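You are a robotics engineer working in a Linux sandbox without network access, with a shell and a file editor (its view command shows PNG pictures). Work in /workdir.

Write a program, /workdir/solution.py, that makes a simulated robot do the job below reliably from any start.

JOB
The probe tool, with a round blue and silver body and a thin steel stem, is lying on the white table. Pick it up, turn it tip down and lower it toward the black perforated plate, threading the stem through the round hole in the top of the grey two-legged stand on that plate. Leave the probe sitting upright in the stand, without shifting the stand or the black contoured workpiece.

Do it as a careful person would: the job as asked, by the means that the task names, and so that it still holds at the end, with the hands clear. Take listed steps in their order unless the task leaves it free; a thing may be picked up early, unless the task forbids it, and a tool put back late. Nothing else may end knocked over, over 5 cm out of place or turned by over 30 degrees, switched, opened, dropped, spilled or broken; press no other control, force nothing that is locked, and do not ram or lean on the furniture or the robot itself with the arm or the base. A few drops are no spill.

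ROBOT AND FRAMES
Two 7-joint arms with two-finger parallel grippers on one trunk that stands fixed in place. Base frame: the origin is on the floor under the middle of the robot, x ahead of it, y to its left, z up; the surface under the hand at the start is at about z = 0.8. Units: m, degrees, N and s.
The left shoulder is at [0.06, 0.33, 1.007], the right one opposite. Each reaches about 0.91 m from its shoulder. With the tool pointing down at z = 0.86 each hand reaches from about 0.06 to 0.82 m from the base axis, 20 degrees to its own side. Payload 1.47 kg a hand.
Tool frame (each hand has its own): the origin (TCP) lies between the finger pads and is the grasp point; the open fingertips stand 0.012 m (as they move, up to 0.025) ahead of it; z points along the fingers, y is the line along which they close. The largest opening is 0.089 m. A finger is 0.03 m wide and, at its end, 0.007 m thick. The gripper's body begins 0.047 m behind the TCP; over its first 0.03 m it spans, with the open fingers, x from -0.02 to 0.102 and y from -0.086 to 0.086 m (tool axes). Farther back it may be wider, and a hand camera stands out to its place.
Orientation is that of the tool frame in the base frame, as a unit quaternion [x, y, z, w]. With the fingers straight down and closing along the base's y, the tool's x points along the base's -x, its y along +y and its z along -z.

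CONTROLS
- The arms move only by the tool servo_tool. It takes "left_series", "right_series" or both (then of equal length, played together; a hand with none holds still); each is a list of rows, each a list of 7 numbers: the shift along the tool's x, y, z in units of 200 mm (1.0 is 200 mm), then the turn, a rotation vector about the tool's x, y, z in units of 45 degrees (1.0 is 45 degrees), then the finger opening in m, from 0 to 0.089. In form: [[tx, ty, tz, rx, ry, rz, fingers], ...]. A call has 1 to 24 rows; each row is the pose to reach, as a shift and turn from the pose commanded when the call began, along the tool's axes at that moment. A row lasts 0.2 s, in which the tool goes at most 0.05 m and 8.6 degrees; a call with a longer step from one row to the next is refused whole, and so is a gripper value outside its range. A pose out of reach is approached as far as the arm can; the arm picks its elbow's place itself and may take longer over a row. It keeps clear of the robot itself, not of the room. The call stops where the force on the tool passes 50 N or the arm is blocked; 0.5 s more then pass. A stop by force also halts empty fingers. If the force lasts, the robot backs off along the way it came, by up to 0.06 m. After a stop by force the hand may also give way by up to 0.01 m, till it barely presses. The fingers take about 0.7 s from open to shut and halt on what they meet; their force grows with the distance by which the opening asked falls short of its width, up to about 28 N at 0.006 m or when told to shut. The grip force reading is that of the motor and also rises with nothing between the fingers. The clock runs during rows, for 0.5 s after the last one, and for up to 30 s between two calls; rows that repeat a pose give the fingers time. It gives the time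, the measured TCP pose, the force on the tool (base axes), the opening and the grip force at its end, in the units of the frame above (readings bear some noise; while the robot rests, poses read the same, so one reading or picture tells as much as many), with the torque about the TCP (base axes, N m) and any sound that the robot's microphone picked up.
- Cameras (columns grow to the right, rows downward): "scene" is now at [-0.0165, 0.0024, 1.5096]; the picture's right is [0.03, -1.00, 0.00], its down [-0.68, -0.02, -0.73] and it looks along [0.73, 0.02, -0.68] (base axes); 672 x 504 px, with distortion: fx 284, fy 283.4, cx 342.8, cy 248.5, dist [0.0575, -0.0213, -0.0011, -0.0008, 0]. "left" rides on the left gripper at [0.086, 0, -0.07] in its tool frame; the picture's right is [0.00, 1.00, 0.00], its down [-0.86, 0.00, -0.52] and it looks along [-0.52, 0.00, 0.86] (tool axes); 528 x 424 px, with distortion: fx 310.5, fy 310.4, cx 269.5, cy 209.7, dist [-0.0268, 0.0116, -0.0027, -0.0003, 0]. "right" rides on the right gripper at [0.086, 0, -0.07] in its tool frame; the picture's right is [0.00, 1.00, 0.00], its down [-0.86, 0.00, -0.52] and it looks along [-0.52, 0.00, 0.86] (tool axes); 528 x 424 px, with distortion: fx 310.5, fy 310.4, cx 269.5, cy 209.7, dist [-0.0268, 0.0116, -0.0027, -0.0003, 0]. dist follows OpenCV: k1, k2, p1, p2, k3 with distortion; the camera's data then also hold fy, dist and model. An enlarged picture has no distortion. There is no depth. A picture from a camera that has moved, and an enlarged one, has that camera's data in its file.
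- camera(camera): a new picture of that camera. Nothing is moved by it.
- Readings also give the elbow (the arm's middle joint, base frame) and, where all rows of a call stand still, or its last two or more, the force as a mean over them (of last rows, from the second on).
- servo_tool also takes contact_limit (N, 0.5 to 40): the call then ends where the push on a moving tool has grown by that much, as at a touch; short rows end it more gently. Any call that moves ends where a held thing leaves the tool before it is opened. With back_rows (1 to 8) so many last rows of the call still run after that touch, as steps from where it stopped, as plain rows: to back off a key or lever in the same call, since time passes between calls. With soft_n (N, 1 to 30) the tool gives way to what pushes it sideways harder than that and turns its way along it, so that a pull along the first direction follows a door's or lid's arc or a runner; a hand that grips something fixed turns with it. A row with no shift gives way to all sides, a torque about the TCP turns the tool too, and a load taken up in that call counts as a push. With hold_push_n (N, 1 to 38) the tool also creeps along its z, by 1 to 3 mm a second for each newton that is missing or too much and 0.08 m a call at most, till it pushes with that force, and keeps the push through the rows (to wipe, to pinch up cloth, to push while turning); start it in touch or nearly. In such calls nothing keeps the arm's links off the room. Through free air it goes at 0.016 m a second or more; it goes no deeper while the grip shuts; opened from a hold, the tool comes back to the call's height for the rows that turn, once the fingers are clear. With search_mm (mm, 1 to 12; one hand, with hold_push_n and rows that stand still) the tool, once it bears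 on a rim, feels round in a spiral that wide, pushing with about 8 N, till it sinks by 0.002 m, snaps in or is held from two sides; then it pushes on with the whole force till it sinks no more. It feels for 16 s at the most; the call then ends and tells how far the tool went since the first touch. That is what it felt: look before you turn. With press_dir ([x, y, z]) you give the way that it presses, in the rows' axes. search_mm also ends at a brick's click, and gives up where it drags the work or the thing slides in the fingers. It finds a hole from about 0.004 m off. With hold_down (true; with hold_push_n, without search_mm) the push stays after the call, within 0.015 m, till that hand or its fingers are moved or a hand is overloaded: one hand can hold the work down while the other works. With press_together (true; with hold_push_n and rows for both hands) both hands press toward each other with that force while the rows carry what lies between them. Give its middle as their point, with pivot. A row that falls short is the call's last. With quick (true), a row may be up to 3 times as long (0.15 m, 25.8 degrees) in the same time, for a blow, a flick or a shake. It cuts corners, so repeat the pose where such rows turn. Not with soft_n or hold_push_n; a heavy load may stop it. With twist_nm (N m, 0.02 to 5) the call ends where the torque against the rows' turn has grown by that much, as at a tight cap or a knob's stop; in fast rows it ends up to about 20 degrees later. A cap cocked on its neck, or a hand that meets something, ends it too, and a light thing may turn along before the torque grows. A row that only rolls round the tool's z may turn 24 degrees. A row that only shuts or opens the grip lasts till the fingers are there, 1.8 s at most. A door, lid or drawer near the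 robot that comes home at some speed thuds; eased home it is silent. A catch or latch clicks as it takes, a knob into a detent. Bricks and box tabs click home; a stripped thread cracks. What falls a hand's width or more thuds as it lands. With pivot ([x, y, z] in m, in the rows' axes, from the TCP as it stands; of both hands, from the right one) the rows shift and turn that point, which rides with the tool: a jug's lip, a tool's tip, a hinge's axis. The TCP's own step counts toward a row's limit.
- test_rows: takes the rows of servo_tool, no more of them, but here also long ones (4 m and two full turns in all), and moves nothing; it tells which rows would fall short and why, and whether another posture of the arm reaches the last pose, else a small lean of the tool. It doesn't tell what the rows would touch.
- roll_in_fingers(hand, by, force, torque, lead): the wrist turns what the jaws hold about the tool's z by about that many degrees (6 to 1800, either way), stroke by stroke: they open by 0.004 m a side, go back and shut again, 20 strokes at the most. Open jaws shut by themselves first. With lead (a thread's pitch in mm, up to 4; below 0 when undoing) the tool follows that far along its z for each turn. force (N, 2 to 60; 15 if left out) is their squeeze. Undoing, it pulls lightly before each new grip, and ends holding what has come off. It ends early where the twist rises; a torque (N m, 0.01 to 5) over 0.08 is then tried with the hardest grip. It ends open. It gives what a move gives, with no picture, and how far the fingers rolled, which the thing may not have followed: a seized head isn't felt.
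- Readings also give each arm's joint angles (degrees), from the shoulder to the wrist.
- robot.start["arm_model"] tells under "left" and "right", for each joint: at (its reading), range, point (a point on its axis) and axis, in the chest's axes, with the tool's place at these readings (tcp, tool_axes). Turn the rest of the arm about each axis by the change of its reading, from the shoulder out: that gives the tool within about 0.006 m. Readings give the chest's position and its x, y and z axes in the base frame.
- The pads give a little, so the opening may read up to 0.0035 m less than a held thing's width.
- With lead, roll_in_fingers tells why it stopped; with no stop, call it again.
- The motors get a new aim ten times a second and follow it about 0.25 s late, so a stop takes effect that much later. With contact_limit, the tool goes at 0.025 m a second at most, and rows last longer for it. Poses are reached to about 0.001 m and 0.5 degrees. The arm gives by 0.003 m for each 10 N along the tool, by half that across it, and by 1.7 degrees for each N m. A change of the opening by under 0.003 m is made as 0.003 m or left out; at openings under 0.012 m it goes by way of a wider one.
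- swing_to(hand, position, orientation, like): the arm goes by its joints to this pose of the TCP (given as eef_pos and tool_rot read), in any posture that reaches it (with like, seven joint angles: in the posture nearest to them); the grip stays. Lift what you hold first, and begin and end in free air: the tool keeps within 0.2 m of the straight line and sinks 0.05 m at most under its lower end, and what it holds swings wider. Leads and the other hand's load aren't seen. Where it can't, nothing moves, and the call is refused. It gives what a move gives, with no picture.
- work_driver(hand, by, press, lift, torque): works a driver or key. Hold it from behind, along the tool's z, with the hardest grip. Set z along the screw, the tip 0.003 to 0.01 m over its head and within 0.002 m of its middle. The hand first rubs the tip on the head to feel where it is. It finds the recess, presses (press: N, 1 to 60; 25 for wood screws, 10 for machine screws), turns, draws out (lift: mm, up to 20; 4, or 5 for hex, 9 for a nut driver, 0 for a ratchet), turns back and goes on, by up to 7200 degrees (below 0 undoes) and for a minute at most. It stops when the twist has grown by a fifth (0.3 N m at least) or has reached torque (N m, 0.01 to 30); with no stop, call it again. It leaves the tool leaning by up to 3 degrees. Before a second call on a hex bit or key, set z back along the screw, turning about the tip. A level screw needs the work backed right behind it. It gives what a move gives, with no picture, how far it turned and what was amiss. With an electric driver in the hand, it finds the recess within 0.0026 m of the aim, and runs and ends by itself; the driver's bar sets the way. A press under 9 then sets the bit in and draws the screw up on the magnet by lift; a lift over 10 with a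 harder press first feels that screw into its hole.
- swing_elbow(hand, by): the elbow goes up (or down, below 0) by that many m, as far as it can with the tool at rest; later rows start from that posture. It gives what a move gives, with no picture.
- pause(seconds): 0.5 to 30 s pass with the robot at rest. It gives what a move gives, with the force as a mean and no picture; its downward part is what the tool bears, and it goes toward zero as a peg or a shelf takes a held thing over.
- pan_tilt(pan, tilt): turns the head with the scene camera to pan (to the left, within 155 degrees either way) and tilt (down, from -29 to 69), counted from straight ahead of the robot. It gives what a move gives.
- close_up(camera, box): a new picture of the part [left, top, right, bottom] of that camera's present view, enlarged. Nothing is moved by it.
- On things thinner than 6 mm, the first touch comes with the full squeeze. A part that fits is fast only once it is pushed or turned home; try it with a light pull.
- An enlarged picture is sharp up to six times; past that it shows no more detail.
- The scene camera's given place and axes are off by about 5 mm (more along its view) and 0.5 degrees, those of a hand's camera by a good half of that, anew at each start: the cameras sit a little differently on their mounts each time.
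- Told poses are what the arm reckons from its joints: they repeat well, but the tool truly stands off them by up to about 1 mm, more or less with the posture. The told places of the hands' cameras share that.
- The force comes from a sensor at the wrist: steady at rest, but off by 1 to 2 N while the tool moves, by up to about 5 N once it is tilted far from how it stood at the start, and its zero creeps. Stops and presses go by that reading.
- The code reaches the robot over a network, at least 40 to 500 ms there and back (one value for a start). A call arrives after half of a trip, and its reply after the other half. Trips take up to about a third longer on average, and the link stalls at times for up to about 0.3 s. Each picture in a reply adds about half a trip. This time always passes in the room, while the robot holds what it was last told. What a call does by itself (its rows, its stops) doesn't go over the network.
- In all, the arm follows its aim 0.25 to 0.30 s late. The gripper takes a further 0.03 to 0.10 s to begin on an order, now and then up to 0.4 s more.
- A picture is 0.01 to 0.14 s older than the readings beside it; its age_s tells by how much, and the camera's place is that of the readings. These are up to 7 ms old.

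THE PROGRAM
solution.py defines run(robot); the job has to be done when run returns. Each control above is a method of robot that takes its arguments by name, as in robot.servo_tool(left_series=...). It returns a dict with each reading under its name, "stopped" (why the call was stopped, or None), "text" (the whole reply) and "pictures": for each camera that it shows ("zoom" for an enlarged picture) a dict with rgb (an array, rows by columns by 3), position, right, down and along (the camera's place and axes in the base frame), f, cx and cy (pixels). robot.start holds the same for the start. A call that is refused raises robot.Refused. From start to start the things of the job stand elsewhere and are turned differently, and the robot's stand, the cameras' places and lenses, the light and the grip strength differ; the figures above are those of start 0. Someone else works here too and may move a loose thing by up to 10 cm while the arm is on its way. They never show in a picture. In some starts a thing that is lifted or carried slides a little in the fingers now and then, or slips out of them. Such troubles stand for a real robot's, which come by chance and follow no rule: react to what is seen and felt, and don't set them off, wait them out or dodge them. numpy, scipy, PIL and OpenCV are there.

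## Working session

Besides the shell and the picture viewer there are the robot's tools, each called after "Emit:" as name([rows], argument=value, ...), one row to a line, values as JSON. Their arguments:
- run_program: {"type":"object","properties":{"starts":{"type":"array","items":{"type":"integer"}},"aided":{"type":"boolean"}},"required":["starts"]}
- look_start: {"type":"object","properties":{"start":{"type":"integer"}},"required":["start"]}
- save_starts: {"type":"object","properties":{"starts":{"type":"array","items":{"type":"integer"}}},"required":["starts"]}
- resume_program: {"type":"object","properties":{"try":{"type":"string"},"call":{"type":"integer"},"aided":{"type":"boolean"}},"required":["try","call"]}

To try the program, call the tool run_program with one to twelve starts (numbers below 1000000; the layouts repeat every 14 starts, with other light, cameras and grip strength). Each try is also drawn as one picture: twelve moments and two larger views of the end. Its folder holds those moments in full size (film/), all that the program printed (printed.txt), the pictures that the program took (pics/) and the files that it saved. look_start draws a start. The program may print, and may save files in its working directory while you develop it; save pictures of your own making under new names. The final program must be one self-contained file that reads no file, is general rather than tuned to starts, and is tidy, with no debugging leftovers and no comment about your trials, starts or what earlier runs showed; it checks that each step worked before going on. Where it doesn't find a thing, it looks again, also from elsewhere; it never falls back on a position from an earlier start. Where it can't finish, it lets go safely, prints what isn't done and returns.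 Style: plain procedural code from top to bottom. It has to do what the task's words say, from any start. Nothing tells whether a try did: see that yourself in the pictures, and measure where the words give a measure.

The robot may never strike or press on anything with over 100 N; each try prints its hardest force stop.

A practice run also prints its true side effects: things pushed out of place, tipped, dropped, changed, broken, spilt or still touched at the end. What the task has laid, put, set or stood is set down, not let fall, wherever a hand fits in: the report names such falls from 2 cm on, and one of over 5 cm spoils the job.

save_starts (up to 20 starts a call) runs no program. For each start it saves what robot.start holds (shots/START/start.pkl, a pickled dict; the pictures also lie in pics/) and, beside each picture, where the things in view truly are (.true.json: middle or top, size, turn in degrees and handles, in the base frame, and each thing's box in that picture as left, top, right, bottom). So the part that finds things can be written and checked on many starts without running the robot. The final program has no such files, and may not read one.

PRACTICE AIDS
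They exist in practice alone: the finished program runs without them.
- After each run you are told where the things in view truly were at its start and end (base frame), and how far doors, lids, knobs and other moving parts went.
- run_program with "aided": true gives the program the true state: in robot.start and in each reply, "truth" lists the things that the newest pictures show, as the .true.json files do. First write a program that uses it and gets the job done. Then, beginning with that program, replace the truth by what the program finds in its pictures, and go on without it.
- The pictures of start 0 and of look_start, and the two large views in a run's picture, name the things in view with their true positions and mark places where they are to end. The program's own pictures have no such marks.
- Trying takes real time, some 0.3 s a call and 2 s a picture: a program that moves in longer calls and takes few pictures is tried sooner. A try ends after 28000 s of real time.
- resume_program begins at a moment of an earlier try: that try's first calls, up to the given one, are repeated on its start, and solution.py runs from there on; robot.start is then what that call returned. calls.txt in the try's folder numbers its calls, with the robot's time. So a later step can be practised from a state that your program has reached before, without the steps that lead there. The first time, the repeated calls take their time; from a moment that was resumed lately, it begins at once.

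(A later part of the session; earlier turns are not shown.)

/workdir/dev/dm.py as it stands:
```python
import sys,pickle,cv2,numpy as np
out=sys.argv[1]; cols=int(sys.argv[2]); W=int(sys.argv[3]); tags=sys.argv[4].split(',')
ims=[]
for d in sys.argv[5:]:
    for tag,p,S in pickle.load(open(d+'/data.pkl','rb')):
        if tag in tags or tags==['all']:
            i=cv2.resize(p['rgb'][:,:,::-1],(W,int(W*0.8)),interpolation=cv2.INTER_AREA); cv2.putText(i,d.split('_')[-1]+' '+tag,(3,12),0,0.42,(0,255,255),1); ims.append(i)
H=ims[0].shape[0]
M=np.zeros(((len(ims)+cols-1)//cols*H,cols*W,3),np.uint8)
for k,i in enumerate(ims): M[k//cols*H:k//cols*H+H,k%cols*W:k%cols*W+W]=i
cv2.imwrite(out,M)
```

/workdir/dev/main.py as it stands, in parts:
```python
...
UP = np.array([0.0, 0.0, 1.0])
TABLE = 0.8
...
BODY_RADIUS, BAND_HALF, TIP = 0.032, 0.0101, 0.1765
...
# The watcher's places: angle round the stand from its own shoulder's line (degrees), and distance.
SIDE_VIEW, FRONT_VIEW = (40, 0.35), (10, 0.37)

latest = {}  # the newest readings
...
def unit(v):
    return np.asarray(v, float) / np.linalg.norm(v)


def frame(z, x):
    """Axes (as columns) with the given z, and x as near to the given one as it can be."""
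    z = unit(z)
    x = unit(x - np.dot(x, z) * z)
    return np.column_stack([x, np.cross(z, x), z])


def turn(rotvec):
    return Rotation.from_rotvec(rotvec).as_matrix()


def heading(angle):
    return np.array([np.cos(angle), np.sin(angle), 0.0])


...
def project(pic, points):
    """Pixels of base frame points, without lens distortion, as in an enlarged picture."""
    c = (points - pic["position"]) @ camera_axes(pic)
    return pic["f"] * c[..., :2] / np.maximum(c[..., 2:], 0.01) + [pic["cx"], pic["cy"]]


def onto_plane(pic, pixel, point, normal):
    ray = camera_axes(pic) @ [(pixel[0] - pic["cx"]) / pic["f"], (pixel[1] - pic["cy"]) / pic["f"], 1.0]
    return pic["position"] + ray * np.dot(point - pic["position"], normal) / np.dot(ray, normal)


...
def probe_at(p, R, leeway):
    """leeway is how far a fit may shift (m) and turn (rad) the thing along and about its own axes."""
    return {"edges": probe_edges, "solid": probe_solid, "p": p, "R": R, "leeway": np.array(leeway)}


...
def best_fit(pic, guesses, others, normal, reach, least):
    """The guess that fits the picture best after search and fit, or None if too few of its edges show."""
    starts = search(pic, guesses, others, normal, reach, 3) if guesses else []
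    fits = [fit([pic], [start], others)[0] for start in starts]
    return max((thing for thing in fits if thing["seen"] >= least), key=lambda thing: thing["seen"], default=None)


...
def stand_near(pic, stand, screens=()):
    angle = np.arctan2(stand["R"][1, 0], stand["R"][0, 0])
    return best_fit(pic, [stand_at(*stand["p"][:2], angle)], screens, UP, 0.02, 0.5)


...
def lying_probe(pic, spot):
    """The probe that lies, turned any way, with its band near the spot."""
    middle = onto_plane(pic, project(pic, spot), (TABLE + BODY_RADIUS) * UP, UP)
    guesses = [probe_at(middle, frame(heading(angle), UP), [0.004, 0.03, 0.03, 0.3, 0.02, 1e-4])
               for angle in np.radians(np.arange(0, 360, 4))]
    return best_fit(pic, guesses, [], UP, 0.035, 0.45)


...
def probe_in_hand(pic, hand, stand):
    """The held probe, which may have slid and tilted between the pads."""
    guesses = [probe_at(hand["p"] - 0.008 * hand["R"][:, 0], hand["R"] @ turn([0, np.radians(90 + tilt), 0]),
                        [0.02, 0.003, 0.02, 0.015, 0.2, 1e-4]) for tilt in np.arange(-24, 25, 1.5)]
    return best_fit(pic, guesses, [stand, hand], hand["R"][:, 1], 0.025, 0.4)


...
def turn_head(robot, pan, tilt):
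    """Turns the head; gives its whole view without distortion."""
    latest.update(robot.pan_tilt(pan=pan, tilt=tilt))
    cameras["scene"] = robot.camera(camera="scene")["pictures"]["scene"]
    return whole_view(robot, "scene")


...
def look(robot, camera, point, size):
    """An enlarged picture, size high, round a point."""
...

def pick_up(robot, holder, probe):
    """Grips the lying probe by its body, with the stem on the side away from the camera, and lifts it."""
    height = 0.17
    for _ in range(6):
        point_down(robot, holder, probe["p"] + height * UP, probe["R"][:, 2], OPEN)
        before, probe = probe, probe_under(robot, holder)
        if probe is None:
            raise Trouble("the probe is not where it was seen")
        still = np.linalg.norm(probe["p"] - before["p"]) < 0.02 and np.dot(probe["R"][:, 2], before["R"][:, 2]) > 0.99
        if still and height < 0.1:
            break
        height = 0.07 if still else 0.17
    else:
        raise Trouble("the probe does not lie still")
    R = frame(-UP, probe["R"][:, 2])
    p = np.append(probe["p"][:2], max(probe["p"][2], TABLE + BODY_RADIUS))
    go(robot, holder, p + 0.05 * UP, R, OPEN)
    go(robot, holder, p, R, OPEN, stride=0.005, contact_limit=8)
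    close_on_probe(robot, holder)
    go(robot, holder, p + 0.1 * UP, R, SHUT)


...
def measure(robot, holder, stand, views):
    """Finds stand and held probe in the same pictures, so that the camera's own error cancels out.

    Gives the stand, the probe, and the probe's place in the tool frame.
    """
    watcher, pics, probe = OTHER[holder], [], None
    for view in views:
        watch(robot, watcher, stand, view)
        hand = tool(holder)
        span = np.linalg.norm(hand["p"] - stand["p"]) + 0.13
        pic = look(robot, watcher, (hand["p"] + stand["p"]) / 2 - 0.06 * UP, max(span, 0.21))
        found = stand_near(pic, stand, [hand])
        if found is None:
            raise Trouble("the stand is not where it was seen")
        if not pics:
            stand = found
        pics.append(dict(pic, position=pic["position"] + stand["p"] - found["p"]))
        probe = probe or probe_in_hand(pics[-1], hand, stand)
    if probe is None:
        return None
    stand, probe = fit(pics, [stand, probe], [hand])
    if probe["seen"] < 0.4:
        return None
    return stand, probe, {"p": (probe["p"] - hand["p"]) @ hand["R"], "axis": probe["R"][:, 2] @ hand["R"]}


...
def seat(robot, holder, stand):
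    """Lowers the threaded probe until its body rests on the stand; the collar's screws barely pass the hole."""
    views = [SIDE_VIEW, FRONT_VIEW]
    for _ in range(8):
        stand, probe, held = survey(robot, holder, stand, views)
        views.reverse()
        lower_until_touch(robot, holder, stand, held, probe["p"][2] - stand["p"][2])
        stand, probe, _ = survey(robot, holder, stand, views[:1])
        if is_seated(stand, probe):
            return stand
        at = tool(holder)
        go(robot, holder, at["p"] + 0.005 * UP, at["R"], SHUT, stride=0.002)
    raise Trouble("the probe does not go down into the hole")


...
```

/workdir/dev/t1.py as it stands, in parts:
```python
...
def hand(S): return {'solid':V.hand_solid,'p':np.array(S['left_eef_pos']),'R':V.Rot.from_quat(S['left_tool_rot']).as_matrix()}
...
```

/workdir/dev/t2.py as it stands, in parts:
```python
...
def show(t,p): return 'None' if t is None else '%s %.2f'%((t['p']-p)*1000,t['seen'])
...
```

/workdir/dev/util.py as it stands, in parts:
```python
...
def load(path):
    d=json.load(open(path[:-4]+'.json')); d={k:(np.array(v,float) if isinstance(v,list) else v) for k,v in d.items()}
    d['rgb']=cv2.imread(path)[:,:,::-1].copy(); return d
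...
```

View /tmp/m.png

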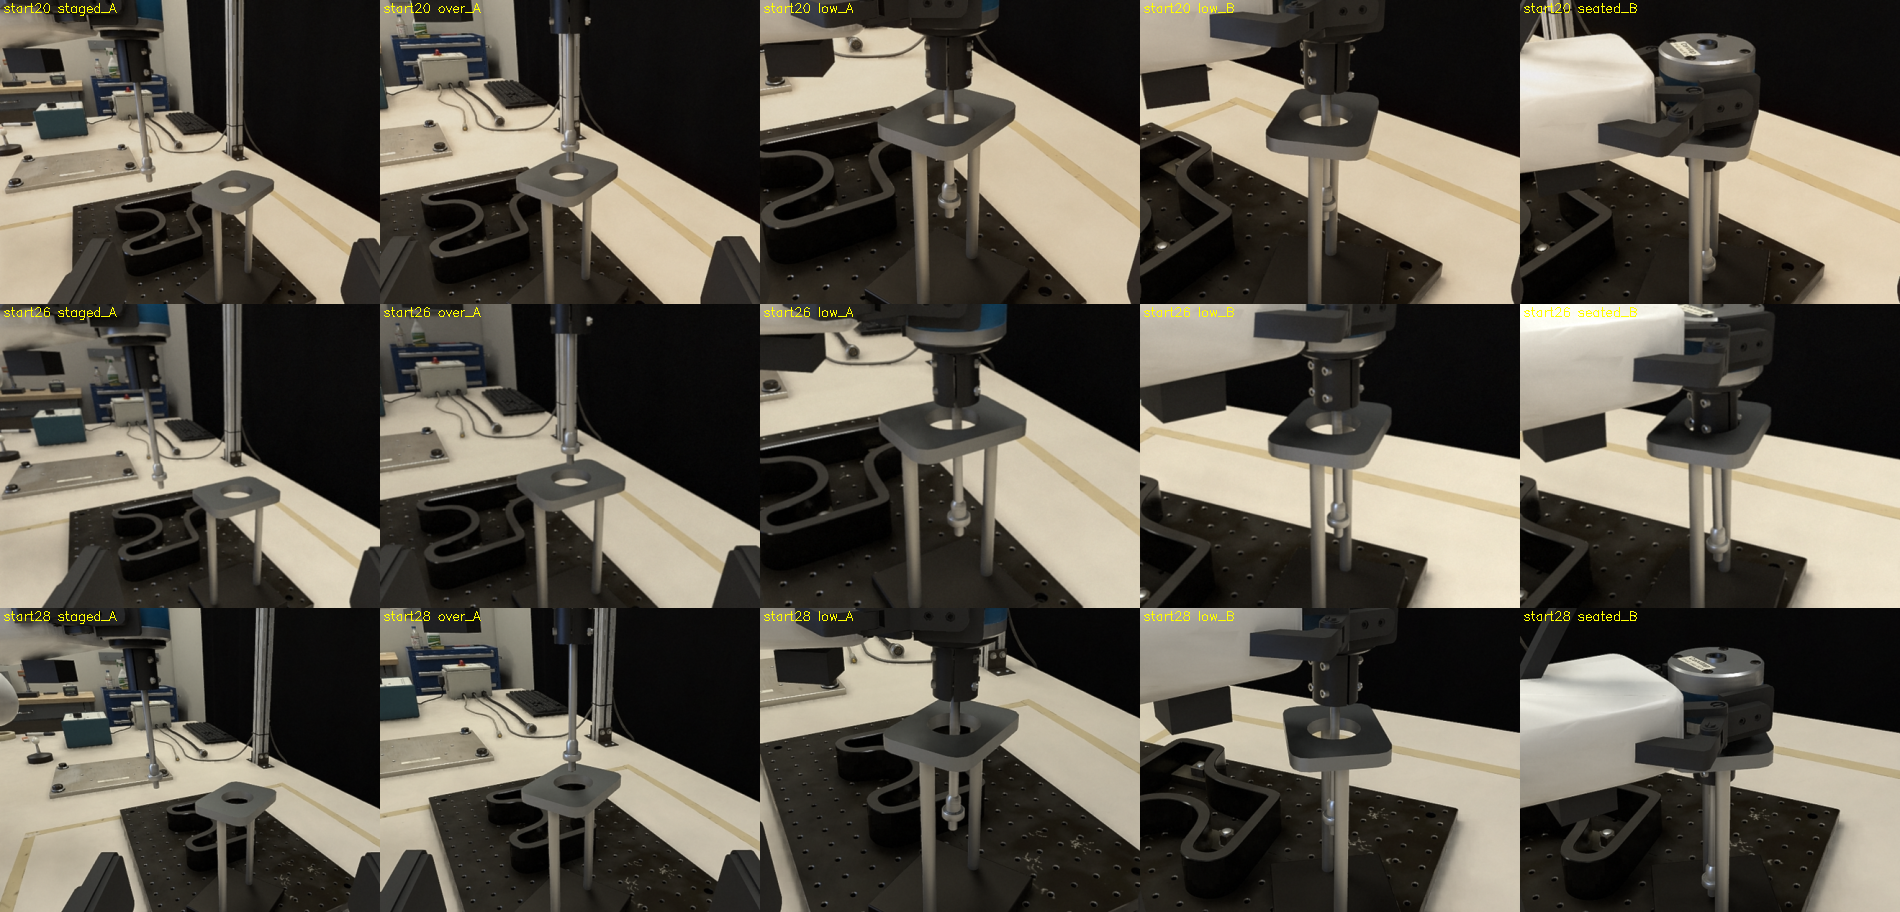

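```bash
cd /workdir && cat > dev/hook.py <<'EOF'


# ==== development harness (not part of the final program)
import pickle, traceback, time as _time
_DATA, _LOG = [], []
np.set_printoptions(precision=1, suppress=True, linewidth=200)
_T = {}


def _log(*a):
    _LOG.append("%6.1f " % latest.get("time", 0) + " ".join(str(x) for x in a))


def _truth():
    if "probe tool" not in _T or "probe roller" not in _T:
        return None
    c = np.array(_T["probe tool"]["centre"]); a = unit(c - np.array(_T["probe roller"]["centre"]))
    return np.array(_T["probe stand"]["centre"]) if "probe stand" in _T else None, c + 0.075 * a, a


class _Proxy:
    def __init__(self, robot):
        self.r = robot; self.start = robot.start; self.Refused = robot.Refused
        self.note(robot.start)

    def note(self, r):
        for t in r.get("truth") or []:
            _T[t["name"]] = t

    def __getattr__(self, name):
        f = getattr(self.r, name)
        def call(**k):
            r = f(**k)
            self.note(r)
            if name == "close_up":
                who = [fr.name for fr in traceback.extract_stack()[:-1] if fr.name not in ("look", "whole_view", "wrapped", "<module>")][-1]
                S = {k2: v for k2, v in latest.items() if k2 not in ("pictures", "text", "arm_model", "truth")}
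                S["truth"] = list(_T.values())
                _DATA.append(("%02d_%s_%s" % (len(_DATA), who, k["camera"]), r["pictures"]["zoom"], S))
                _log("  pic", _DATA[-1][0])
            elif name == "servo_tool" and (r["stopped"] or "contact_limit" in k):
                h = "left" if "left_series" in k else "right"
                _log("  servo", h, np.array(r[h + "_eef_pos"]) * 1000, "F", np.array(r[h + "_contact_force"]), "M", np.round(np.array(r[h + "_moment"]) * 100), "w %.4f" % r[h + "_gripper_width"], (r["stopped"] or "")[:70])
            return r
        return call


def _wrap(name, show):
    f = globals()[name]
    def wrapped(*a, **k):
        try:
            out = f(*a, **k)
        except Exception as e:
            _log(name, "RAISED", repr(e)); raise
        try:
            _log(name, show(out, a))
        except Exception as e:
            _log(name, "show failed", repr(e))
        return out
    globals()[name] = wrapped


def _thing(t):
    return "None" if t is None else "%s seen %.2f ax %s" % (t["p"] * 1000, t.get("seen", -1), t["R"][:, 2] * 100)


def _measured(out, a):
    if out is None:
        return "None"
    s, p, held = out
    txt = "rel %s ax %s held %s %s seen %.2f %.2f" % ((p["p"] - s["p"]) * 1000, p["R"][:2, 2] * 100, held["p"] * 1000, held["axis"][1:] * 100, s["seen"], p["seen"])
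    t = _truth()
    if t:
        txt += " | err %s axerr %s" % (((p["p"] - s["p"]) - (t[1] - [t[0][0], t[0][1], 0.98])) * 1000, (p["R"][:2, 2] - t[2][:2]) * 100)
    return txt


for _n, _s in dict(find_stand=lambda o, a: _thing(o), find_probe=lambda o, a: _thing(o), probe_under=lambda o, a: _thing(o),
                   inspect_stand=lambda o, a: _thing(o[0]) + " / " + _thing(o[1]), measure=_measured).items():
    if _n in globals():
        _wrap(_n, _s)
for _n in ("pick_up", "thread", "seat", "let_go", "lower_until_touch", "put_back", "regrip", "attempt", "lay_down"):
    if _n in globals():
        _wrap(_n, lambda o, a: "done")
_run = run


def run(robot):
    try:
        _run(_Proxy(robot))
    finally:
        open("log.txt", "w").write("\n".join(_LOG) + "\n")
        pickle.dump(_DATA, open("data.pkl", "wb"))
EOF
cat > dev/build.sh <<'EOF'
#!/bin/bash
cd /workdir && cat dev/main.py dev/hook.py > solution.py && python3 -c "import solution" && rm -rf __pycache__
EOF
chmod +x dev/build.sh && dev/build.sh && echo ok
```

```text
ok
```

Emit:
run_program(starts=[30,34,40,41], aided=true)

```text
start 30: the program crashed; ended at 170 s after 134 calls; force stops 0; side effects: probe is still touched; picture: runs/010_start30/film.png
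truly, at the start (base frame, m): probe tool middle [0.392, -0.05, 0.832], turned -90.0 degrees; probe stand middle [0.804, 0.081, 0.898], turned 36.0 degrees; black contour workpiece middle [0.87, 0.27, 0.836], turned -89.0 degrees; probe power button middle [0.466, -0.05, 0.865], slid to -0.0 (shut 0.0, open 0.002); probe roller middle [0.305, -0.05, 0.832], turned to -0.0 degrees (shut 0.0, open 360.0)
truly, at the end (base frame, m): probe tool middle [0.811, 0.073, 0.975], turned -121.0 degrees; probe stand middle [0.807, 0.08, 0.898], turned 33.0 degrees; black contour workpiece middle [0.87, 0.27, 0.836], turned -89.0 degrees; probe power button middle [0.784, 0.089, 1.05], slid to -0.0 (shut 0.0, open 0.002); probe roller middle [0.81, 0.073, 0.888], turned to 0.4 degrees (shut 0.0, open 360.0); hexagon clamp bolt middle [0.838, 0.212, 0.827], turned -89.0 degrees; black breadboard middle [0.85, 0.25, 0.808], turned -89.0 degrees; square clamp bolt middle [0.936, 0.314, 0.827], turned -89.0 degrees
truly, parts that move: probe power button slides from 0 (shut) to 2 (open) mm: -0 at the start, -0 to -0 on the way, -0 at the end; probe roller turns from 0 (shut) to 360 (open) degrees: -0 at the start, -0 to 0.4 on the way, 0.4 at the end
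Traceback (most recent call last):
  File "solution.py", line 758, in run
    _run(_Proxy(robot))
    ~~~~^^^^^^^^^^^^^^^
  File "solution.py", line 663, in run
    stand = seat(robot, holder, stand)
  File "solution.py", line 720, in wrapped
    out = f(*a, **k)
  File "solution.py", line 640, in seat
    raise Trouble("the probe does not go down into the hole")
<run_path>.Trouble: the probe does not go down into the hole

start 34: the program crashed; ended at 53 s after 32 calls; force stops 0; side effects: probe is still touched; picture: runs/010_start34/film.png
truly, at the start (base frame, m): probe tool middle [0.392, -0.05, 0.832], turned -90.0 degrees; probe stand middle [0.908, 0.09, 0.898], turned -151.0 degrees; black contour workpiece middle [0.87, 0.27, 0.836], turned -89.0 degrees; probe power button middle [0.466, -0.05, 0.865], slid to -0.0 (shut 0.0, open 0.002); probe roller middle [0.305, -0.05, 0.832], turned to -0.0 degrees (shut 0.0, open 360.0)
truly, at the end (base frame, m): probe tool middle [0.908, 0.09, 0.986], turned -118.0 degrees; probe stand middle [0.908, 0.09, 0.898], turned -151.0 degrees; black contour workpiece middle [0.87, 0.27, 0.836], turned -89.0 degrees; probe power button middle [0.88, 0.106, 1.061], slid to -0.0 (shut 0.0, open 0.002); probe roller middle [0.908, 0.089, 0.899], turned to -0.4 degrees (shut 0.0, open 360.0); hexagon clamp bolt middle [0.838, 0.212, 0.827], turned -89.0 degrees; black breadboard middle [0.85, 0.25, 0.808], turned -89.0 degrees; square clamp bolt middle [0.936, 0.314, 0.827], turned -89.0 degrees
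truly, parts that move: probe power button slides from 0 (shut) to 2 (open) mm: -0 at the start, -0 to -0 on the way, -0 at the end; probe roller turns from 0 (shut) to 360 (open) degrees: -0 at the start, -0.4 to -0 on the way, -0.4 at the end
Traceback (most recent call last):
  File "solution.py", line 758, in run
    _run(_Proxy(robot))
    ~~~~^^^^^^^^^^^^^^^
  File "solution.py", line 663, in run
    stand = seat(robot, holder, stand)
  File "solution.py", line 720, in wrapped
    out = f(*a, **k)
  File "solution.py", line 632, in seat
    stand, probe, held = survey(robot, holder, stand, views)
                         ~~~~~~^^^^^^^^^^^^^^^^^^^^^^^^^^^^^
  File "solution.py", line 585, in survey
    found = measure(robot, holder, stand, places)
  File "solution.py", line 720, in wrapped
    out = f(*a, **k)
  File "solution.py", line 563, in measure
    watch(robot, watcher, stand, view)
    ~~~~~^^^^^^^^^^^^^^^^^^^^^^^^^^^^^
  File "solution.py", line 459, in watch
    raise Trouble(f"the {watcher} hand was {latest['stopped']}")
<run_path>.Trouble: the right hand was stopped in row 5 (right hand): the arm was blocked (forearm on something outside); the commanded pose is now the measured one

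start 40: the program ran to its end; ended at 105 s after 57 calls; force stops 0; side effects: none; picture: runs/010_start40/film.png
truly, at the start (base frame, m): probe tool middle [0.391, -0.05, 0.832], turned -90.0 degrees; probe stand middle [0.912, 0.083, 0.898], turned -174.0 degrees; black contour workpiece middle [0.87, 0.27, 0.836], turned -89.0 degrees
truly, at the end (base frame, m): probe tool middle [0.911, 0.082, 0.931], turned -118.0 degrees; probe stand middle [0.912, 0.083, 0.898], turned -174.0 degrees; black contour workpiece middle [0.87, 0.27, 0.836], turned -89.0 degrees
truly, parts that move: probe power button slides from 0 (shut) to 2 (open) mm: -0 at the start, -0 to -0 on the way, -0 at the end; probe roller turns from 0 (shut) to 360 (open) degrees: -0 at the start, -0.3 to -0 on the way, -0.3 at the end
seated True

start 41: the program ran to its end; ended at 100 s after 53 calls; force stops 0; side effects: none; picture: runs/010_start41/film.png
truly, at the start (base frame, m): probe tool middle [0.391, -0.05, 0.832], turned -90.0 degrees; probe stand middle [0.904, 0.091, 0.898], turned -167.0 degrees; black contour workpiece middle [0.87, 0.27, 0.836], turned -89.0 degrees; probe power button middle [0.466, -0.05, 0.865], slid to -0.0 (shut 0.0, open 0.002); probe roller middle [0.305, -0.05, 0.832], turned to -0.0 degrees (shut 0.0, open 360.0)
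truly, at the end (base frame, m): probe tool middle [0.903, 0.09, 0.931], turned -118.0 degrees; probe stand middle [0.904, 0.091, 0.898], turned -167.0 degrees; black contour workpiece middle [0.87, 0.27, 0.836], turned -89.0 degrees
truly, parts that move: probe power button slides from 0 (shut) to 2 (open) mm: -0 at the start, -0 to -0 on the way, -0 at the end; probe roller turns from 0 (shut) to 360 (open) degrees: -0 at the start, -0.1 to -0 on the way, -0.1 at the end
seated True
```

```bash
cd /workdir && cat runs/010_start30/log.txt | grep -v ' pic ' | head -70; echo; cat runs/010_start34/log.txt| grep -v ' pic '
```

```text
   6.1 find_stand [805.   89.5 980.1] seen 0.92 ax [ -0.  -0. 100.]
   9.2 find_probe [468.7 -40.6 831.9] seen 0.81 ax [100.    0.2   1.4]
  15.4 inspect_stand [801.2  76.9 980.8] seen 0.83 ax [  0.   0. 100.] / None
  22.6 probe_under [467.5 -51.3 833.7] seen 0.83 ax [100.   -0.3   0.1]
  24.2 probe_under [452.9 -50.5 832.5] seen 0.46 ax [99.9  0.1  3.2]
  25.4   servo left [453.1 -50.4 832. ] F [-0.3  0.1  0.1] M [-3. -4.  0.] w 0.0888 
  31.6 pick_up done
  36.9 measure rel [-113.9   65.6  203.2] ax [-9.6  5.4] held [14.   3.   0.5] [ 1.  -0.3] seen 0.84 0.72 | err [ 2.   1.3 -0.2] axerr [ 0.9 -1.6]
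  39.1   servo left [ 787.2   88.7 1157.1] F [-0.5 -0.5 -4.3] M [-1. -2.  8.] w 0.0632 
  43.2 measure rel [-15.8  12.8 189.1] ax [-8.4  7.8] held [13.4  0.7 -0.3] [-1.3 -1.2] seen 0.80 0.66 | err [ 2.1  3.6 -1.4] axerr [0.8 0.9]
  45.4   servo left [ 790.3   84.5 1107.7] F [-0.5  0.1 -4.2] M [ 0. -1.  1.] w 0.0632 
  47.8   servo left [ 802.1   76.5 1048.7] F [-0.9  0.1 -3.6] M [6. 4. 4.] w 0.0632 
  51.0 thread done
  53.3 measure None
  54.8 measure None
  58.0 measure rel [-15.6   8.9  43.4] ax [ 0.2 -0.9] held [-23.6   1.1 -16.7] [-0.3 -0.4] seen 0.88 0.53 | err [-14.6  13.7 -38.6] axerr [0.2 0.3]
  61.0   servo left [ 817.9   69.6 1042.6] F [-1.9  3.1 -3.1] M [19. 11. -3.] w 0.0632 
  62.6   servo left [ 817.5   69.3 1037.8] F [-2.   2.4 -4.2] M [16.  9.  4.] w 0.0632 stopped in row 5 (left hand): the force on the tool changed by as much
  64.2 lower_until_touch done
  65.8 measure rel [ 10.8 -12.7  62.5] ax [ 0.6 -2.3] held [ 4.9  0.2 -5.5] [1.7 1.6] seen 0.95 0.50 | err [-0.9 -0.8 -9.4] axerr [-1.7 -1.1]
  69.6 measure None
  72.9 measure None
  76.8 measure rel [12.4 -9.6 67.2] ax [ 3.1 -0.8] held [5.1 0.9 0.5] [-0.9  3.1] seen 0.88 0.49 | err [ 1.6  3.3 -9.7] axerr [0.8 0.3]
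  79.6   servo left [ 804.7   77.  1036.7] F [-0.2 -0.2 -3.9] M [4. 2. 1.] w 0.0632 
  81.2   servo left [ 804.7   77.2 1035.5] F [ 0.3  0.  -1.5] M [ 0.  0. -1.] w 0.0632 stopped in row 4 (left hand): the force on the tool changed by as much
  82.8 lower_until_touch done
  82.8 measure rel [-2.1 -5.1 58.8] ax [-2.2 -5.3] held [3.9 5.  1.5] [5.3 3.3] seen 0.88 0.65 | err [ 0.8 -2.1 -6.2] axerr [-1.1 -5.3]
  87.1 measure None
  88.6 measure None
  92.0 measure rel [-1.3 -0.5 61.3] ax [-3.1 -4.5] held [1.5 1.7 0.5] [4.4 3. ] seen 0.87 0.70 | err [ 0.6  0.7 -7.7] axerr [-1.9 -5.7]
  93.5   servo left [ 806.   78. 1035.] F [-0.4 -0.2 -3.1] M [ 0. -4.  9.] w 0.0632 
  94.9   servo left [ 805.9   78.  1035. ] F [-0.3  0.   0.3] M [-1.  4.  3.] w 0.0632 stopped in row 5 (left hand): the force on the tool changed by as much
  96.4 lower_until_touch done
  98.3 measure None
  99.8 measure rel [-7.  11.2 38.7] ax [4.1 3.3] held [-15.6  -4.2 -13.5] [-0.7  4.6] seen 0.87 0.42 | err [ -5.8  10.7 -25.2] axerr [ 2.9 -1.3]
 103.8 measure None
 107.0 measure rel [-2.2  5.8 42.7] ax [3.1 2.4] held [-16.4  -2.1  -5.9] [0.6 4. ] seen 0.88 0.54 | err [ -1.1   7.2 -25.2] axerr [ 1.9 -1.1]
 109.0   servo left [ 807.2   72.8 1035.5] F [-0.1  0.2 -0.9] M [ 3.  9. -5.] w 0.0632 
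 110.4   servo left [ 807.3   72.8 1035.5] F [ 0.7 -0.1 -1.1] M [ 0.  3. -4.] w 0.0632 stopped in row 4 (left hand): the force on the tool changed by as much
 111.9 lower_until_touch done
 113.8 measure rel [ 1.2 -5.8 56.9] ax [-3.1 -3.4] held [1.8 1.8 0.3] [4.6 3.3] seen 0.82 0.73 | err [ 1.9  1.3 -8.1] axerr [-0.8 -4.5]
 118.5 measure None
 120.0 measure None
 123.3 measure rel [ 1.7 -4.6 61.3] ax [-3.4 -3.2] held [1.8 1.6 0.5] [4.5 3. ] seen 0.85 0.77 | err [ 1.4  2.5 -7.7] axerr [-1.  -4.4]
 125.1   servo left [ 805.5   77.8 1035.1] F [ 0.   0.7 -3.6] M [ 1. -1. -8.] w 0.0632 
 126.5   servo left [ 805.5   77.9 1035.1] F [ 0.4  0.3 -1.2] M [-1.  1. -4.] w 0.0632 stopped in row 4 (left hand): the force on the tool changed by as much
 127.9 lower_until_touch done
 129.7 measure rel [-5.3  6.7 36.9] ax [1.4 4.8] held [-17.6  -2.8 -10. ] [-0.   0.9] seen 0.81 0.53 | err [ -3.2   8.2 -27. ] axerr [0.2 0.2]
 134.4 measure None
 137.9 measure None
 141.3 measure rel [ 0.7  0.3 60.6] ax [ 0.6 -0.2] held [1.2 1.3 0.7] [4.5 2.9] seen 0.86 0.71 | err [ 0.9  1.9 -8.3] axerr [-1.7 -4.8]
 142.7   servo left [ 805.3   76.9 1035.3] F [ 0.3  0.5 -3.7] M [  4.   4. -10.] w 0.0632 
 144.1   servo left [ 805.3   77.  1035.3] F [ 0.8  0.5 -1.6] M [  1.  -1. -12.] w 0.0632 stopped in row 4 (left hand): the force on the tool changed by as much
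 145.5 lower_until_touch done
 145.5 measure rel [-0.3 -1.  55.9] ax [-0.3 -0.3] held [1.2 1.6 0.2] [4.9 3. ] seen 0.81 0.71 | err [ 0.8  1.5 -8. ] axerr [-1.5 -5. ]
 149.5 measure rel [-0.5 -1.4 63. ] ax [0.2 0.8] held [4.2 2.5 0.1] [3.6 2.5] seen 0.86 0.41 | err [ 0.7  1.1 -5.9] axerr [-1.  -3.8]
 150.8   servo left [ 805.9   78.  1035.1] F [ 0.4 -0.1 -1.8] M [-1.  4. -9.] w 0.0632 
 152.2   servo left [ 806.    78.3 1035. ] F [0.5 0.1 0. ] M [-6.  0. -8.] w 0.0632 stopped in row 4 (left hand): the force on the tool changed by as much
 153.6 lower_until_touch done
 153.6 measure rel [-6.1  6.4 28.4] ax [-0.3  3.7] held [-26.3  -2.  -11. ] [0.5 0.4] seen 0.86 0.50 | err [ -5.    7.8 -35.6] axerr [-1.5  0.2]
 157.6 measure None
 160.8 measure rel [-5.5  6.1 39.2] ax [0.2 3.5] held [-20.5  -1.8 -10.1] [0.3 0.8] seen 0.87 0.47 | err [ -3.5   7.5 -29.8] axerr [0.2 0.1]
 163.2   servo left [ 811.1   72.  1035.6] F [-0.2  0.9 -1. ] M [  1.  -4. -13.] w 0.0632 
 164.6   servo left [ 811.3   71.8 1035.6] F [ 1.6 -0.3 -0.1] M [ -9. -16.  -7.] w 0.0632 stopped in row 4 (left hand): the force on the tool changed by as much
 165.9 lower_until_touch done
 167.7 measure rel [ 5.9 -5.4 56.2] ax [-0.9 -4.8] held [1.1 0.8 0.4] [4.4 3. ] seen 0.82 0.72 | err [ 1.9  3.5 -8.8] axerr [-0.9 -3.6]
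 170.3 seat RAISED Trouble('the probe does not go down into the hole')

   5.5 find_stand [914.6  87.2 977.3] seen 0.89 ax [  0.  -0. 100.]
   8.5 find_probe [469.  -50.  822.7] seen 0.81 ax [100.   -0.5   0.2]
  14.9 inspect_stand [906.6  93.4 981. ] seen 0.89 ax [ -0.  -0. 100.] / None
  22.0 probe_under [466.5 -48.  830.6] seen 0.65 ax [100.   -0.    0.1]
  23.6 probe_under [466.7 -48.2 831.5] seen 0.73 ax [100.   -0.2   0.2]
  24.9   servo left [466.8 -48.3 831.7] F [0.  0.2 0.6] M [-4. -1. -1.] w 0.0888 
  30.7 pick_up done
  37.2 measure rel [-115.4   63.1  192.1] ax [-8.6  4.7] held [ 3.2 -1.5 -2.2] [0.1 0.5] seen 0.83 0.81 | err [ 0.5 -0.2  0.6] axerr [ 0.7 -1. ]
  38.8   servo left [ 891.4  100.4 1170. ] F [-0.4  0.5 -4. ] M [ 3.  3. -3.] w 0.0632 
  42.9 measure rel [-17.1   8.2 189.9] ax [-10.3   4.5] held [ 1.8 -0.5 -2.1] [0.3 0.2] seen 0.87 0.77 | err [-0.3 -2.1  0.4] axerr [ 0.1 -1.2]
  44.4   servo left [ 895.2   97.8 1119.3] F [-0.7  0.6 -4. ] M [ 3.  4. -3.] w 0.0632 
  47.1   servo left [ 908.5   92.4 1060.4] F [-0.9  0.4 -4.5] M [-2. -6.  2.] w 0.0632 
  50.3 thread done
  50.3   servo right [ 716.3  -70.3 1053.5] F [0.5 0.7 0.2] M [ 4.  2. -2.] w 0.0888 stopped in row 5 (right hand): the arm was blocked (forearm on somethi
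  52.5 measure RAISED Trouble('the right hand was stopped in row 5 (right hand): the arm was blocked (forearm on something outside); the commanded pose is now the measured one')
  52.5 seat RAISED Trouble('the right hand was stopped in row 5 (right hand): the arm was blocked (forearm on something outside); the commanded pose is now the measured one')
```

View /workdir/runs/010_start34/film.png

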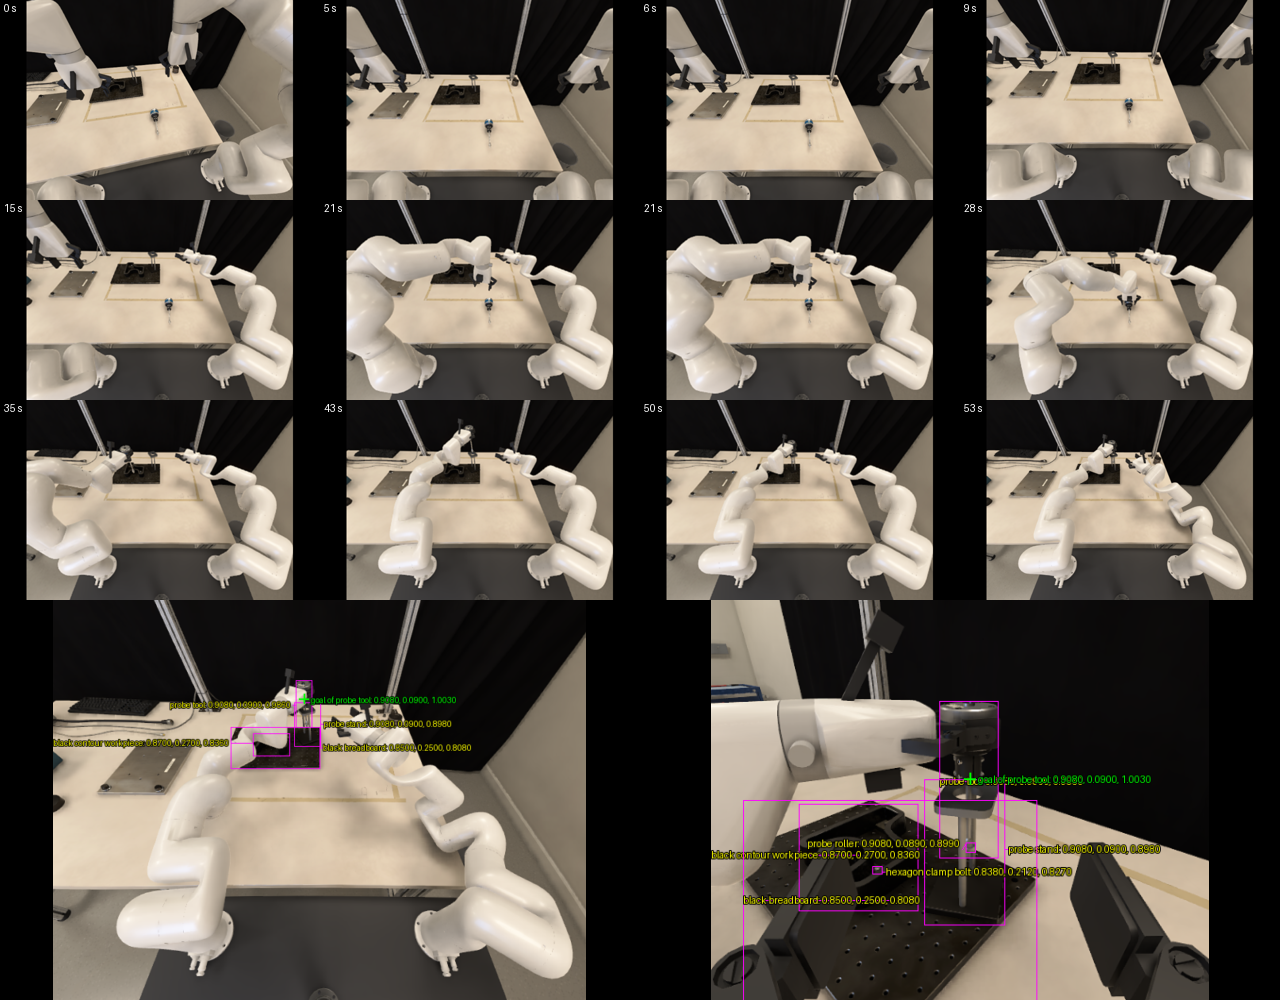

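```bash
cd /workdir && python3 - <<'EOF'
import pickle
D=pickle.load(open('runs/010_start30/data.pkl','rb'))
print([ (t,p['rgb'].shape,round(p['f'])) for t,p,S in D][:14])
EOF
python3 dev/dm.py /tmp/m.png 3 600 05_probe_under_left,06_probe_under_left,07_measure_right,08_measure_right,09_measure_right,10_measure_right runs/010_start30
```

```text
[('00_turn_head_scene', (506, 672, 3), 263), ('01_find_stand_scene', (506, 672, 3), 870), ('02_turn_head_scene', (506, 672, 3), 263), ('03_find_probe_scene', (506, 672, 3), 975), ('04_inspect_stand_right', (425, 528, 3), 590), ('05_probe_under_left', (425, 528, 3), 304), ('06_probe_under_left', (425, 528, 3), 304), ('07_measure_right', (425, 528, 3), 389), ('08_measure_right', (425, 528, 3), 450), ('09_measure_right', (425, 528, 3), 697), ('10_measure_right', (425, 528, 3), 764), ('11_measure_right', (425, 528, 3), 760), ('12_measure_right', (425, 528, 3), 723), ('13_measure_right', (425, 528, 3), 775)]
```

View /tmp/m.png

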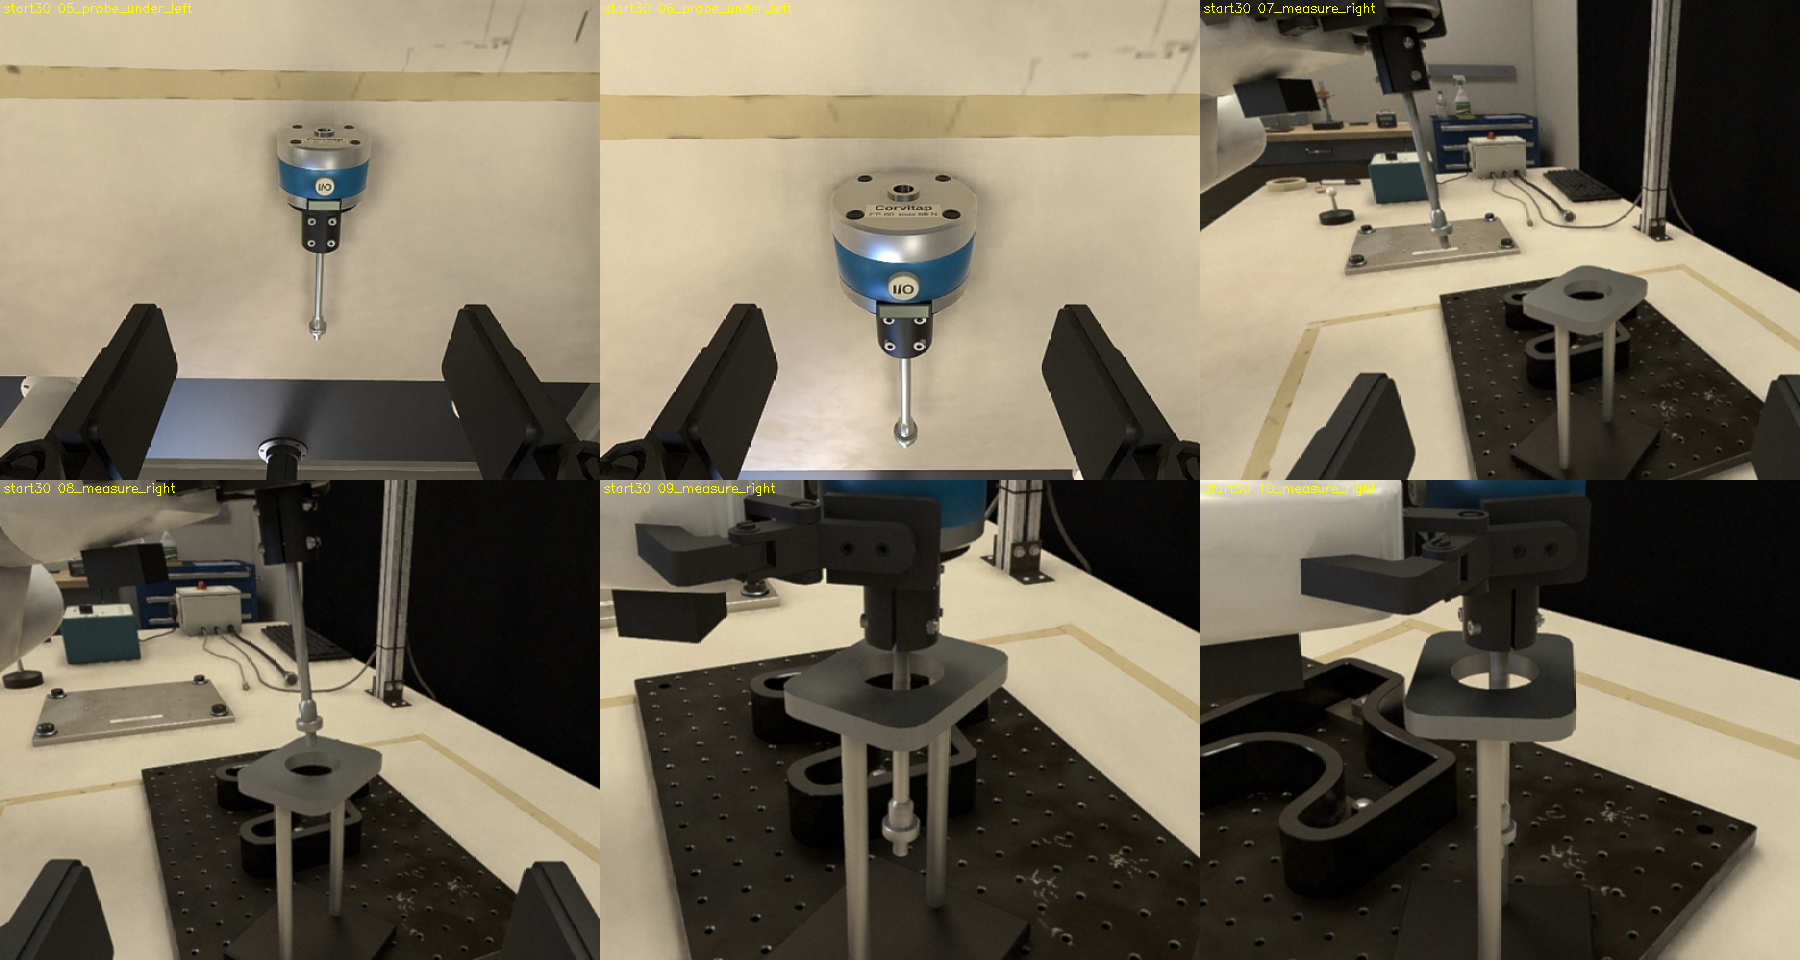

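```bash
cd /workdir && python3 - <<'EOF'
s=open('dev/main.py').read()
s=s.replace('''    middle = onto_plane(pic, project(pic, spot), (TABLE + BODY_RADIUS) * UP, UP)
    guesses = [probe_at(middle, frame(heading(angle), UP), [0.004, 0.03, 0.03, 0.3, 0.02, 1e-4])
               for angle in np.radians(np.arange(0, 360, 4))]
    return best_fit(pic, guesses, [], UP, 0.035, 0.45)
''','''    guesses = []
    for angle in np.radians(np.arange(0, 360, 4)):
        facing = 0.75 * BODY_RADIUS * frame(heading(angle), pic["position"] - spot)[:, 0]
        middle = onto_plane(pic, project(pic, spot), (TABLE + BODY_RADIUS) * UP + facing, UP) - facing
        guesses.append(probe_at(middle, frame(heading(angle), UP), [0.004, 0.03, 0.03, 0.3, 0.02, 1e-4]))
    return best_fit(pic, guesses, [], UP, 0.025, 0.45)
''')
s=s.replace('''    guesses = [probe_at(hand["p"] - 0.008 * hand["R"][:, 0], hand["R"] @ turn([0, np.radians(90 + tilt), 0]),
                        [0.02, 0.003, 0.02, 0.015, 0.2, 1e-4]) for tilt in np.arange(-24, 25, 1.5)]
    return best_fit(pic, guesses, [stand, hand], hand["R"][:, 1], 0.025, 0.4)
''','''    guesses = [probe_at(hand["p"] + slide * hand["R"][:, 0], hand["R"] @ turn([0, np.radians(90 + tilt), 0]),
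                        [0.02, 0.003, 0.02, 0.015, 0.2, 1e-4])
               for tilt in np.arange(-24, 25, 1.5) for slide in np.arange(-0.03, 0.02, 0.007)]
    return best_fit(pic, guesses, [stand, hand], hand["R"][:, 1], 0.018, 0.4)
''')
open('dev/main.py','w').write(s)
# experiment variant: only the side view, plus logged head pictures
e=s.replace("SIDE_VIEW, FRONT_VIEW = (40, 0.35), (10, 0.37)","SIDE_VIEW, FRONT_VIEW = (40, 0.35), (40, 0.35)")
e=e.replace('''        found = stand_near(pic, stand, [hand])
''','''        if not pics:
            look(robot, "scene", (hand["p"] + stand["p"]) / 2 - 0.06 * UP, max(span, 0.21) + 0.05)
        found = stand_near(pic, stand, [hand])
''').replace("    pick_up(robot, holder, probe)\n","    pick_up(robot, holder, probe)\n    turn_head(robot, 5, 30)\n").replace("for _ in range(8):","for _ in range(3):")
open('solution.py','w').write(e+open('dev/hook.py').read())
EOF
python3 -c "import solution"; rm -rf __pycache__
```

```text
(no output)
```

Emit:
run_program(starts=[30,34,31,33], aided=true)

```text
start 30: the program crashed; ended at 80 s after 65 calls; force stops 0; side effects: probe is still touched; picture: runs/011_start30/film.png
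truly, at the start (base frame, m): probe tool middle [0.392, -0.05, 0.832], turned -90.0 degrees; probe stand middle [0.804, 0.081, 0.898], turned 36.0 degrees; black contour workpiece middle [0.87, 0.27, 0.836], turned -89.0 degrees; probe power button middle [0.466, -0.05, 0.865], slid to -0.0 (shut 0.0, open 0.002); probe roller middle [0.305, -0.05, 0.832], turned to -0.0 degrees (shut 0.0, open 360.0)
truly, at the end (base frame, m): probe tool middle [0.802, 0.078, 0.967], turned -121.0 degrees; probe stand middle [0.804, 0.081, 0.898], turned 36.0 degrees; black contour workpiece middle [0.87, 0.27, 0.836], turned -89.0 degrees; probe power button middle [0.775, 0.095, 1.042], slid to -0.0 (shut 0.0, open 0.002); probe roller middle [0.802, 0.076, 0.88], turned to 0.1 degrees (shut 0.0, open 360.0); hexagon clamp bolt middle [0.838, 0.212, 0.827], turned -89.0 degrees; black breadboard middle [0.85, 0.25, 0.808], turned -89.0 degrees; square clamp bolt middle [0.936, 0.314, 0.827], turned -89.0 degrees; stepped steel weight middle [1.043, -0.378, 0.849], turned 60.0 degrees
truly, parts that move: probe power button slides from 0 (shut) to 2 (open) mm: -0 at the start, -0 to -0 on the way, -0 at the end; probe roller turns from 0 (shut) to 360 (open) degrees: -0 at the start, -0 to 0.2 on the way, 0.1 at the end
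Traceback (most recent call last):
  File "solution.py", line 764, in run
    _run(_Proxy(robot))
    ~~~~^^^^^^^^^^^^^^^
  File "solution.py", line 669, in run
    stand = seat(robot, holder, stand)
  File "solution.py", line 726, in wrapped
    out = f(*a, **k)
  File "solution.py", line 645, in seat
    raise Trouble("the probe does not go down into the hole")
<run_path>.Trouble: the probe does not go down into the hole

start 34: the program ran to its end; ended at 88 s after 58 calls; force stops 0; side effects: none; picture: runs/011_start34/film.png
truly, at the start (base frame, m): probe tool middle [0.392, -0.05, 0.832], turned -90.0 degrees; probe stand middle [0.908, 0.09, 0.898], turned -151.0 degrees; black contour workpiece middle [0.87, 0.27, 0.836], turned -89.0 degrees; probe power button middle [0.466, -0.05, 0.865], slid to -0.0 (shut 0.0, open 0.002); probe roller middle [0.305, -0.05, 0.832], turned to -0.0 degrees (shut 0.0, open 360.0)
truly, at the end (base frame, m): probe tool middle [0.909, 0.092, 0.931], turned -117.0 degrees; probe stand middle [0.907, 0.091, 0.898], turned -151.0 degrees; black contour workpiece middle [0.87, 0.27, 0.836], turned -89.0 degrees
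truly, parts that move: probe power button slides from 0 (shut) to 2 (open) mm: -0 at the start, -0 to -0 on the way, -0 at the end; probe roller turns from 0 (shut) to 360 (open) degrees: -0 at the start, -0.3 to -0 on the way, -0.2 at the end
seated True

start 31: the program crashed; ended at 95 s after 54 calls; force stops 0; side effects: none; picture: runs/011_start31/film.png
truly, at the start (base frame, m): probe tool middle [0.391, -0.05, 0.832], turned -90.0 degrees; probe stand middle [0.852, 0.086, 0.898], turned 78.0 degrees; black contour workpiece middle [0.87, 0.27, 0.836], turned -89.0 degrees; probe power button middle [0.466, -0.05, 0.865], slid to -0.0 (shut 0.0, open 0.002); probe roller middle [0.305, -0.05, 0.832], turned to -0.0 degrees (shut 0.0, open 360.0)
truly, at the end (base frame, m): probe tool middle [0.85, 0.084, 0.931], turned -119.0 degrees; probe stand middle [0.852, 0.086, 0.898], turned 78.0 degrees; black contour workpiece middle [0.87, 0.27, 0.836], turned -89.0 degrees; probe power button middle [0.822, 0.099, 1.006], slid to -0.0 (shut 0.0, open 0.002); probe roller middle [0.851, 0.084, 0.845], turned to -0.2 degrees (shut 0.0, open 360.0); hexagon clamp bolt middle [0.838, 0.212, 0.827], turned -89.0 degrees; black breadboard middle [0.85, 0.25, 0.808], turned -89.0 degrees; square clamp bolt middle [0.936, 0.314, 0.827], turned -89.0 degrees; stepped steel weight middle [1.043, -0.378, 0.849], turned 60.0 degrees; thick steel weight middle [1.044, -0.379, 0.826], turned -20.0 degrees; flat steel weight middle [1.043, -0.378, 0.806], turned -90.0 degrees
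truly, parts that move: probe power button slides from 0 (shut) to 2 (open) mm: -0 at the start, -0 to -0 on the way, -0 at the end; probe roller turns from 0 (shut) to 360 (open) degrees: -0 at the start, -0.2 to -0 on the way, -0.2 at the end
Traceback (most recent call last):
  File "solution.py", line 764, in run
    _run(_Proxy(robot))
    ~~~~^^^^^^^^^^^^^^^
  File "solution.py", line 671, in run
    stand, probe = inspect_stand(robot, OTHER[holder], stand)
                   ~~~~~~~~~~~~~^^^^^^^^^^^^^^^^^^^^^^^^^^^^^
  File "solution.py", line 726, in wrapped
    out = f(*a, **k)
  File "solution.py", line 510, in inspect_stand
    raise Trouble("the stand is not where it was seen")
<run_path>.Trouble: the stand is not where it was seen

start 33: the program ran to its end; ended at 94 s after 67 calls; force stops 0; side effects: none; picture: runs/011_start33/film.png
truly, at the start (base frame, m): probe tool middle [0.392, -0.05, 0.832], turned -90.0 degrees; probe stand middle [0.847, 0.084, 0.898], turned 12.0 degrees; black contour workpiece middle [0.87, 0.27, 0.836], turned -89.0 degrees; probe power button middle [0.466, -0.05, 0.865], slid to -0.0 (shut 0.0, open 0.002); probe roller middle [0.305, -0.05, 0.832], turned to -0.0 degrees (shut 0.0, open 360.0)
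truly, at the end (base frame, m): probe tool middle [0.847, 0.085, 0.931], turned -119.0 degrees; probe stand middle [0.847, 0.085, 0.898], turned 12.0 degrees; black contour workpiece middle [0.87, 0.27, 0.836], turned -89.0 degrees
truly, parts that move: probe power button slides from 0 (shut) to 2 (open) mm: -0 at the start, -0 to -0 on the way, -0 at the end; probe roller turns from 0 (shut) to 360 (open) degrees: -0 at the start, -0 to 0.1 on the way, -0 at the end
seated True
```

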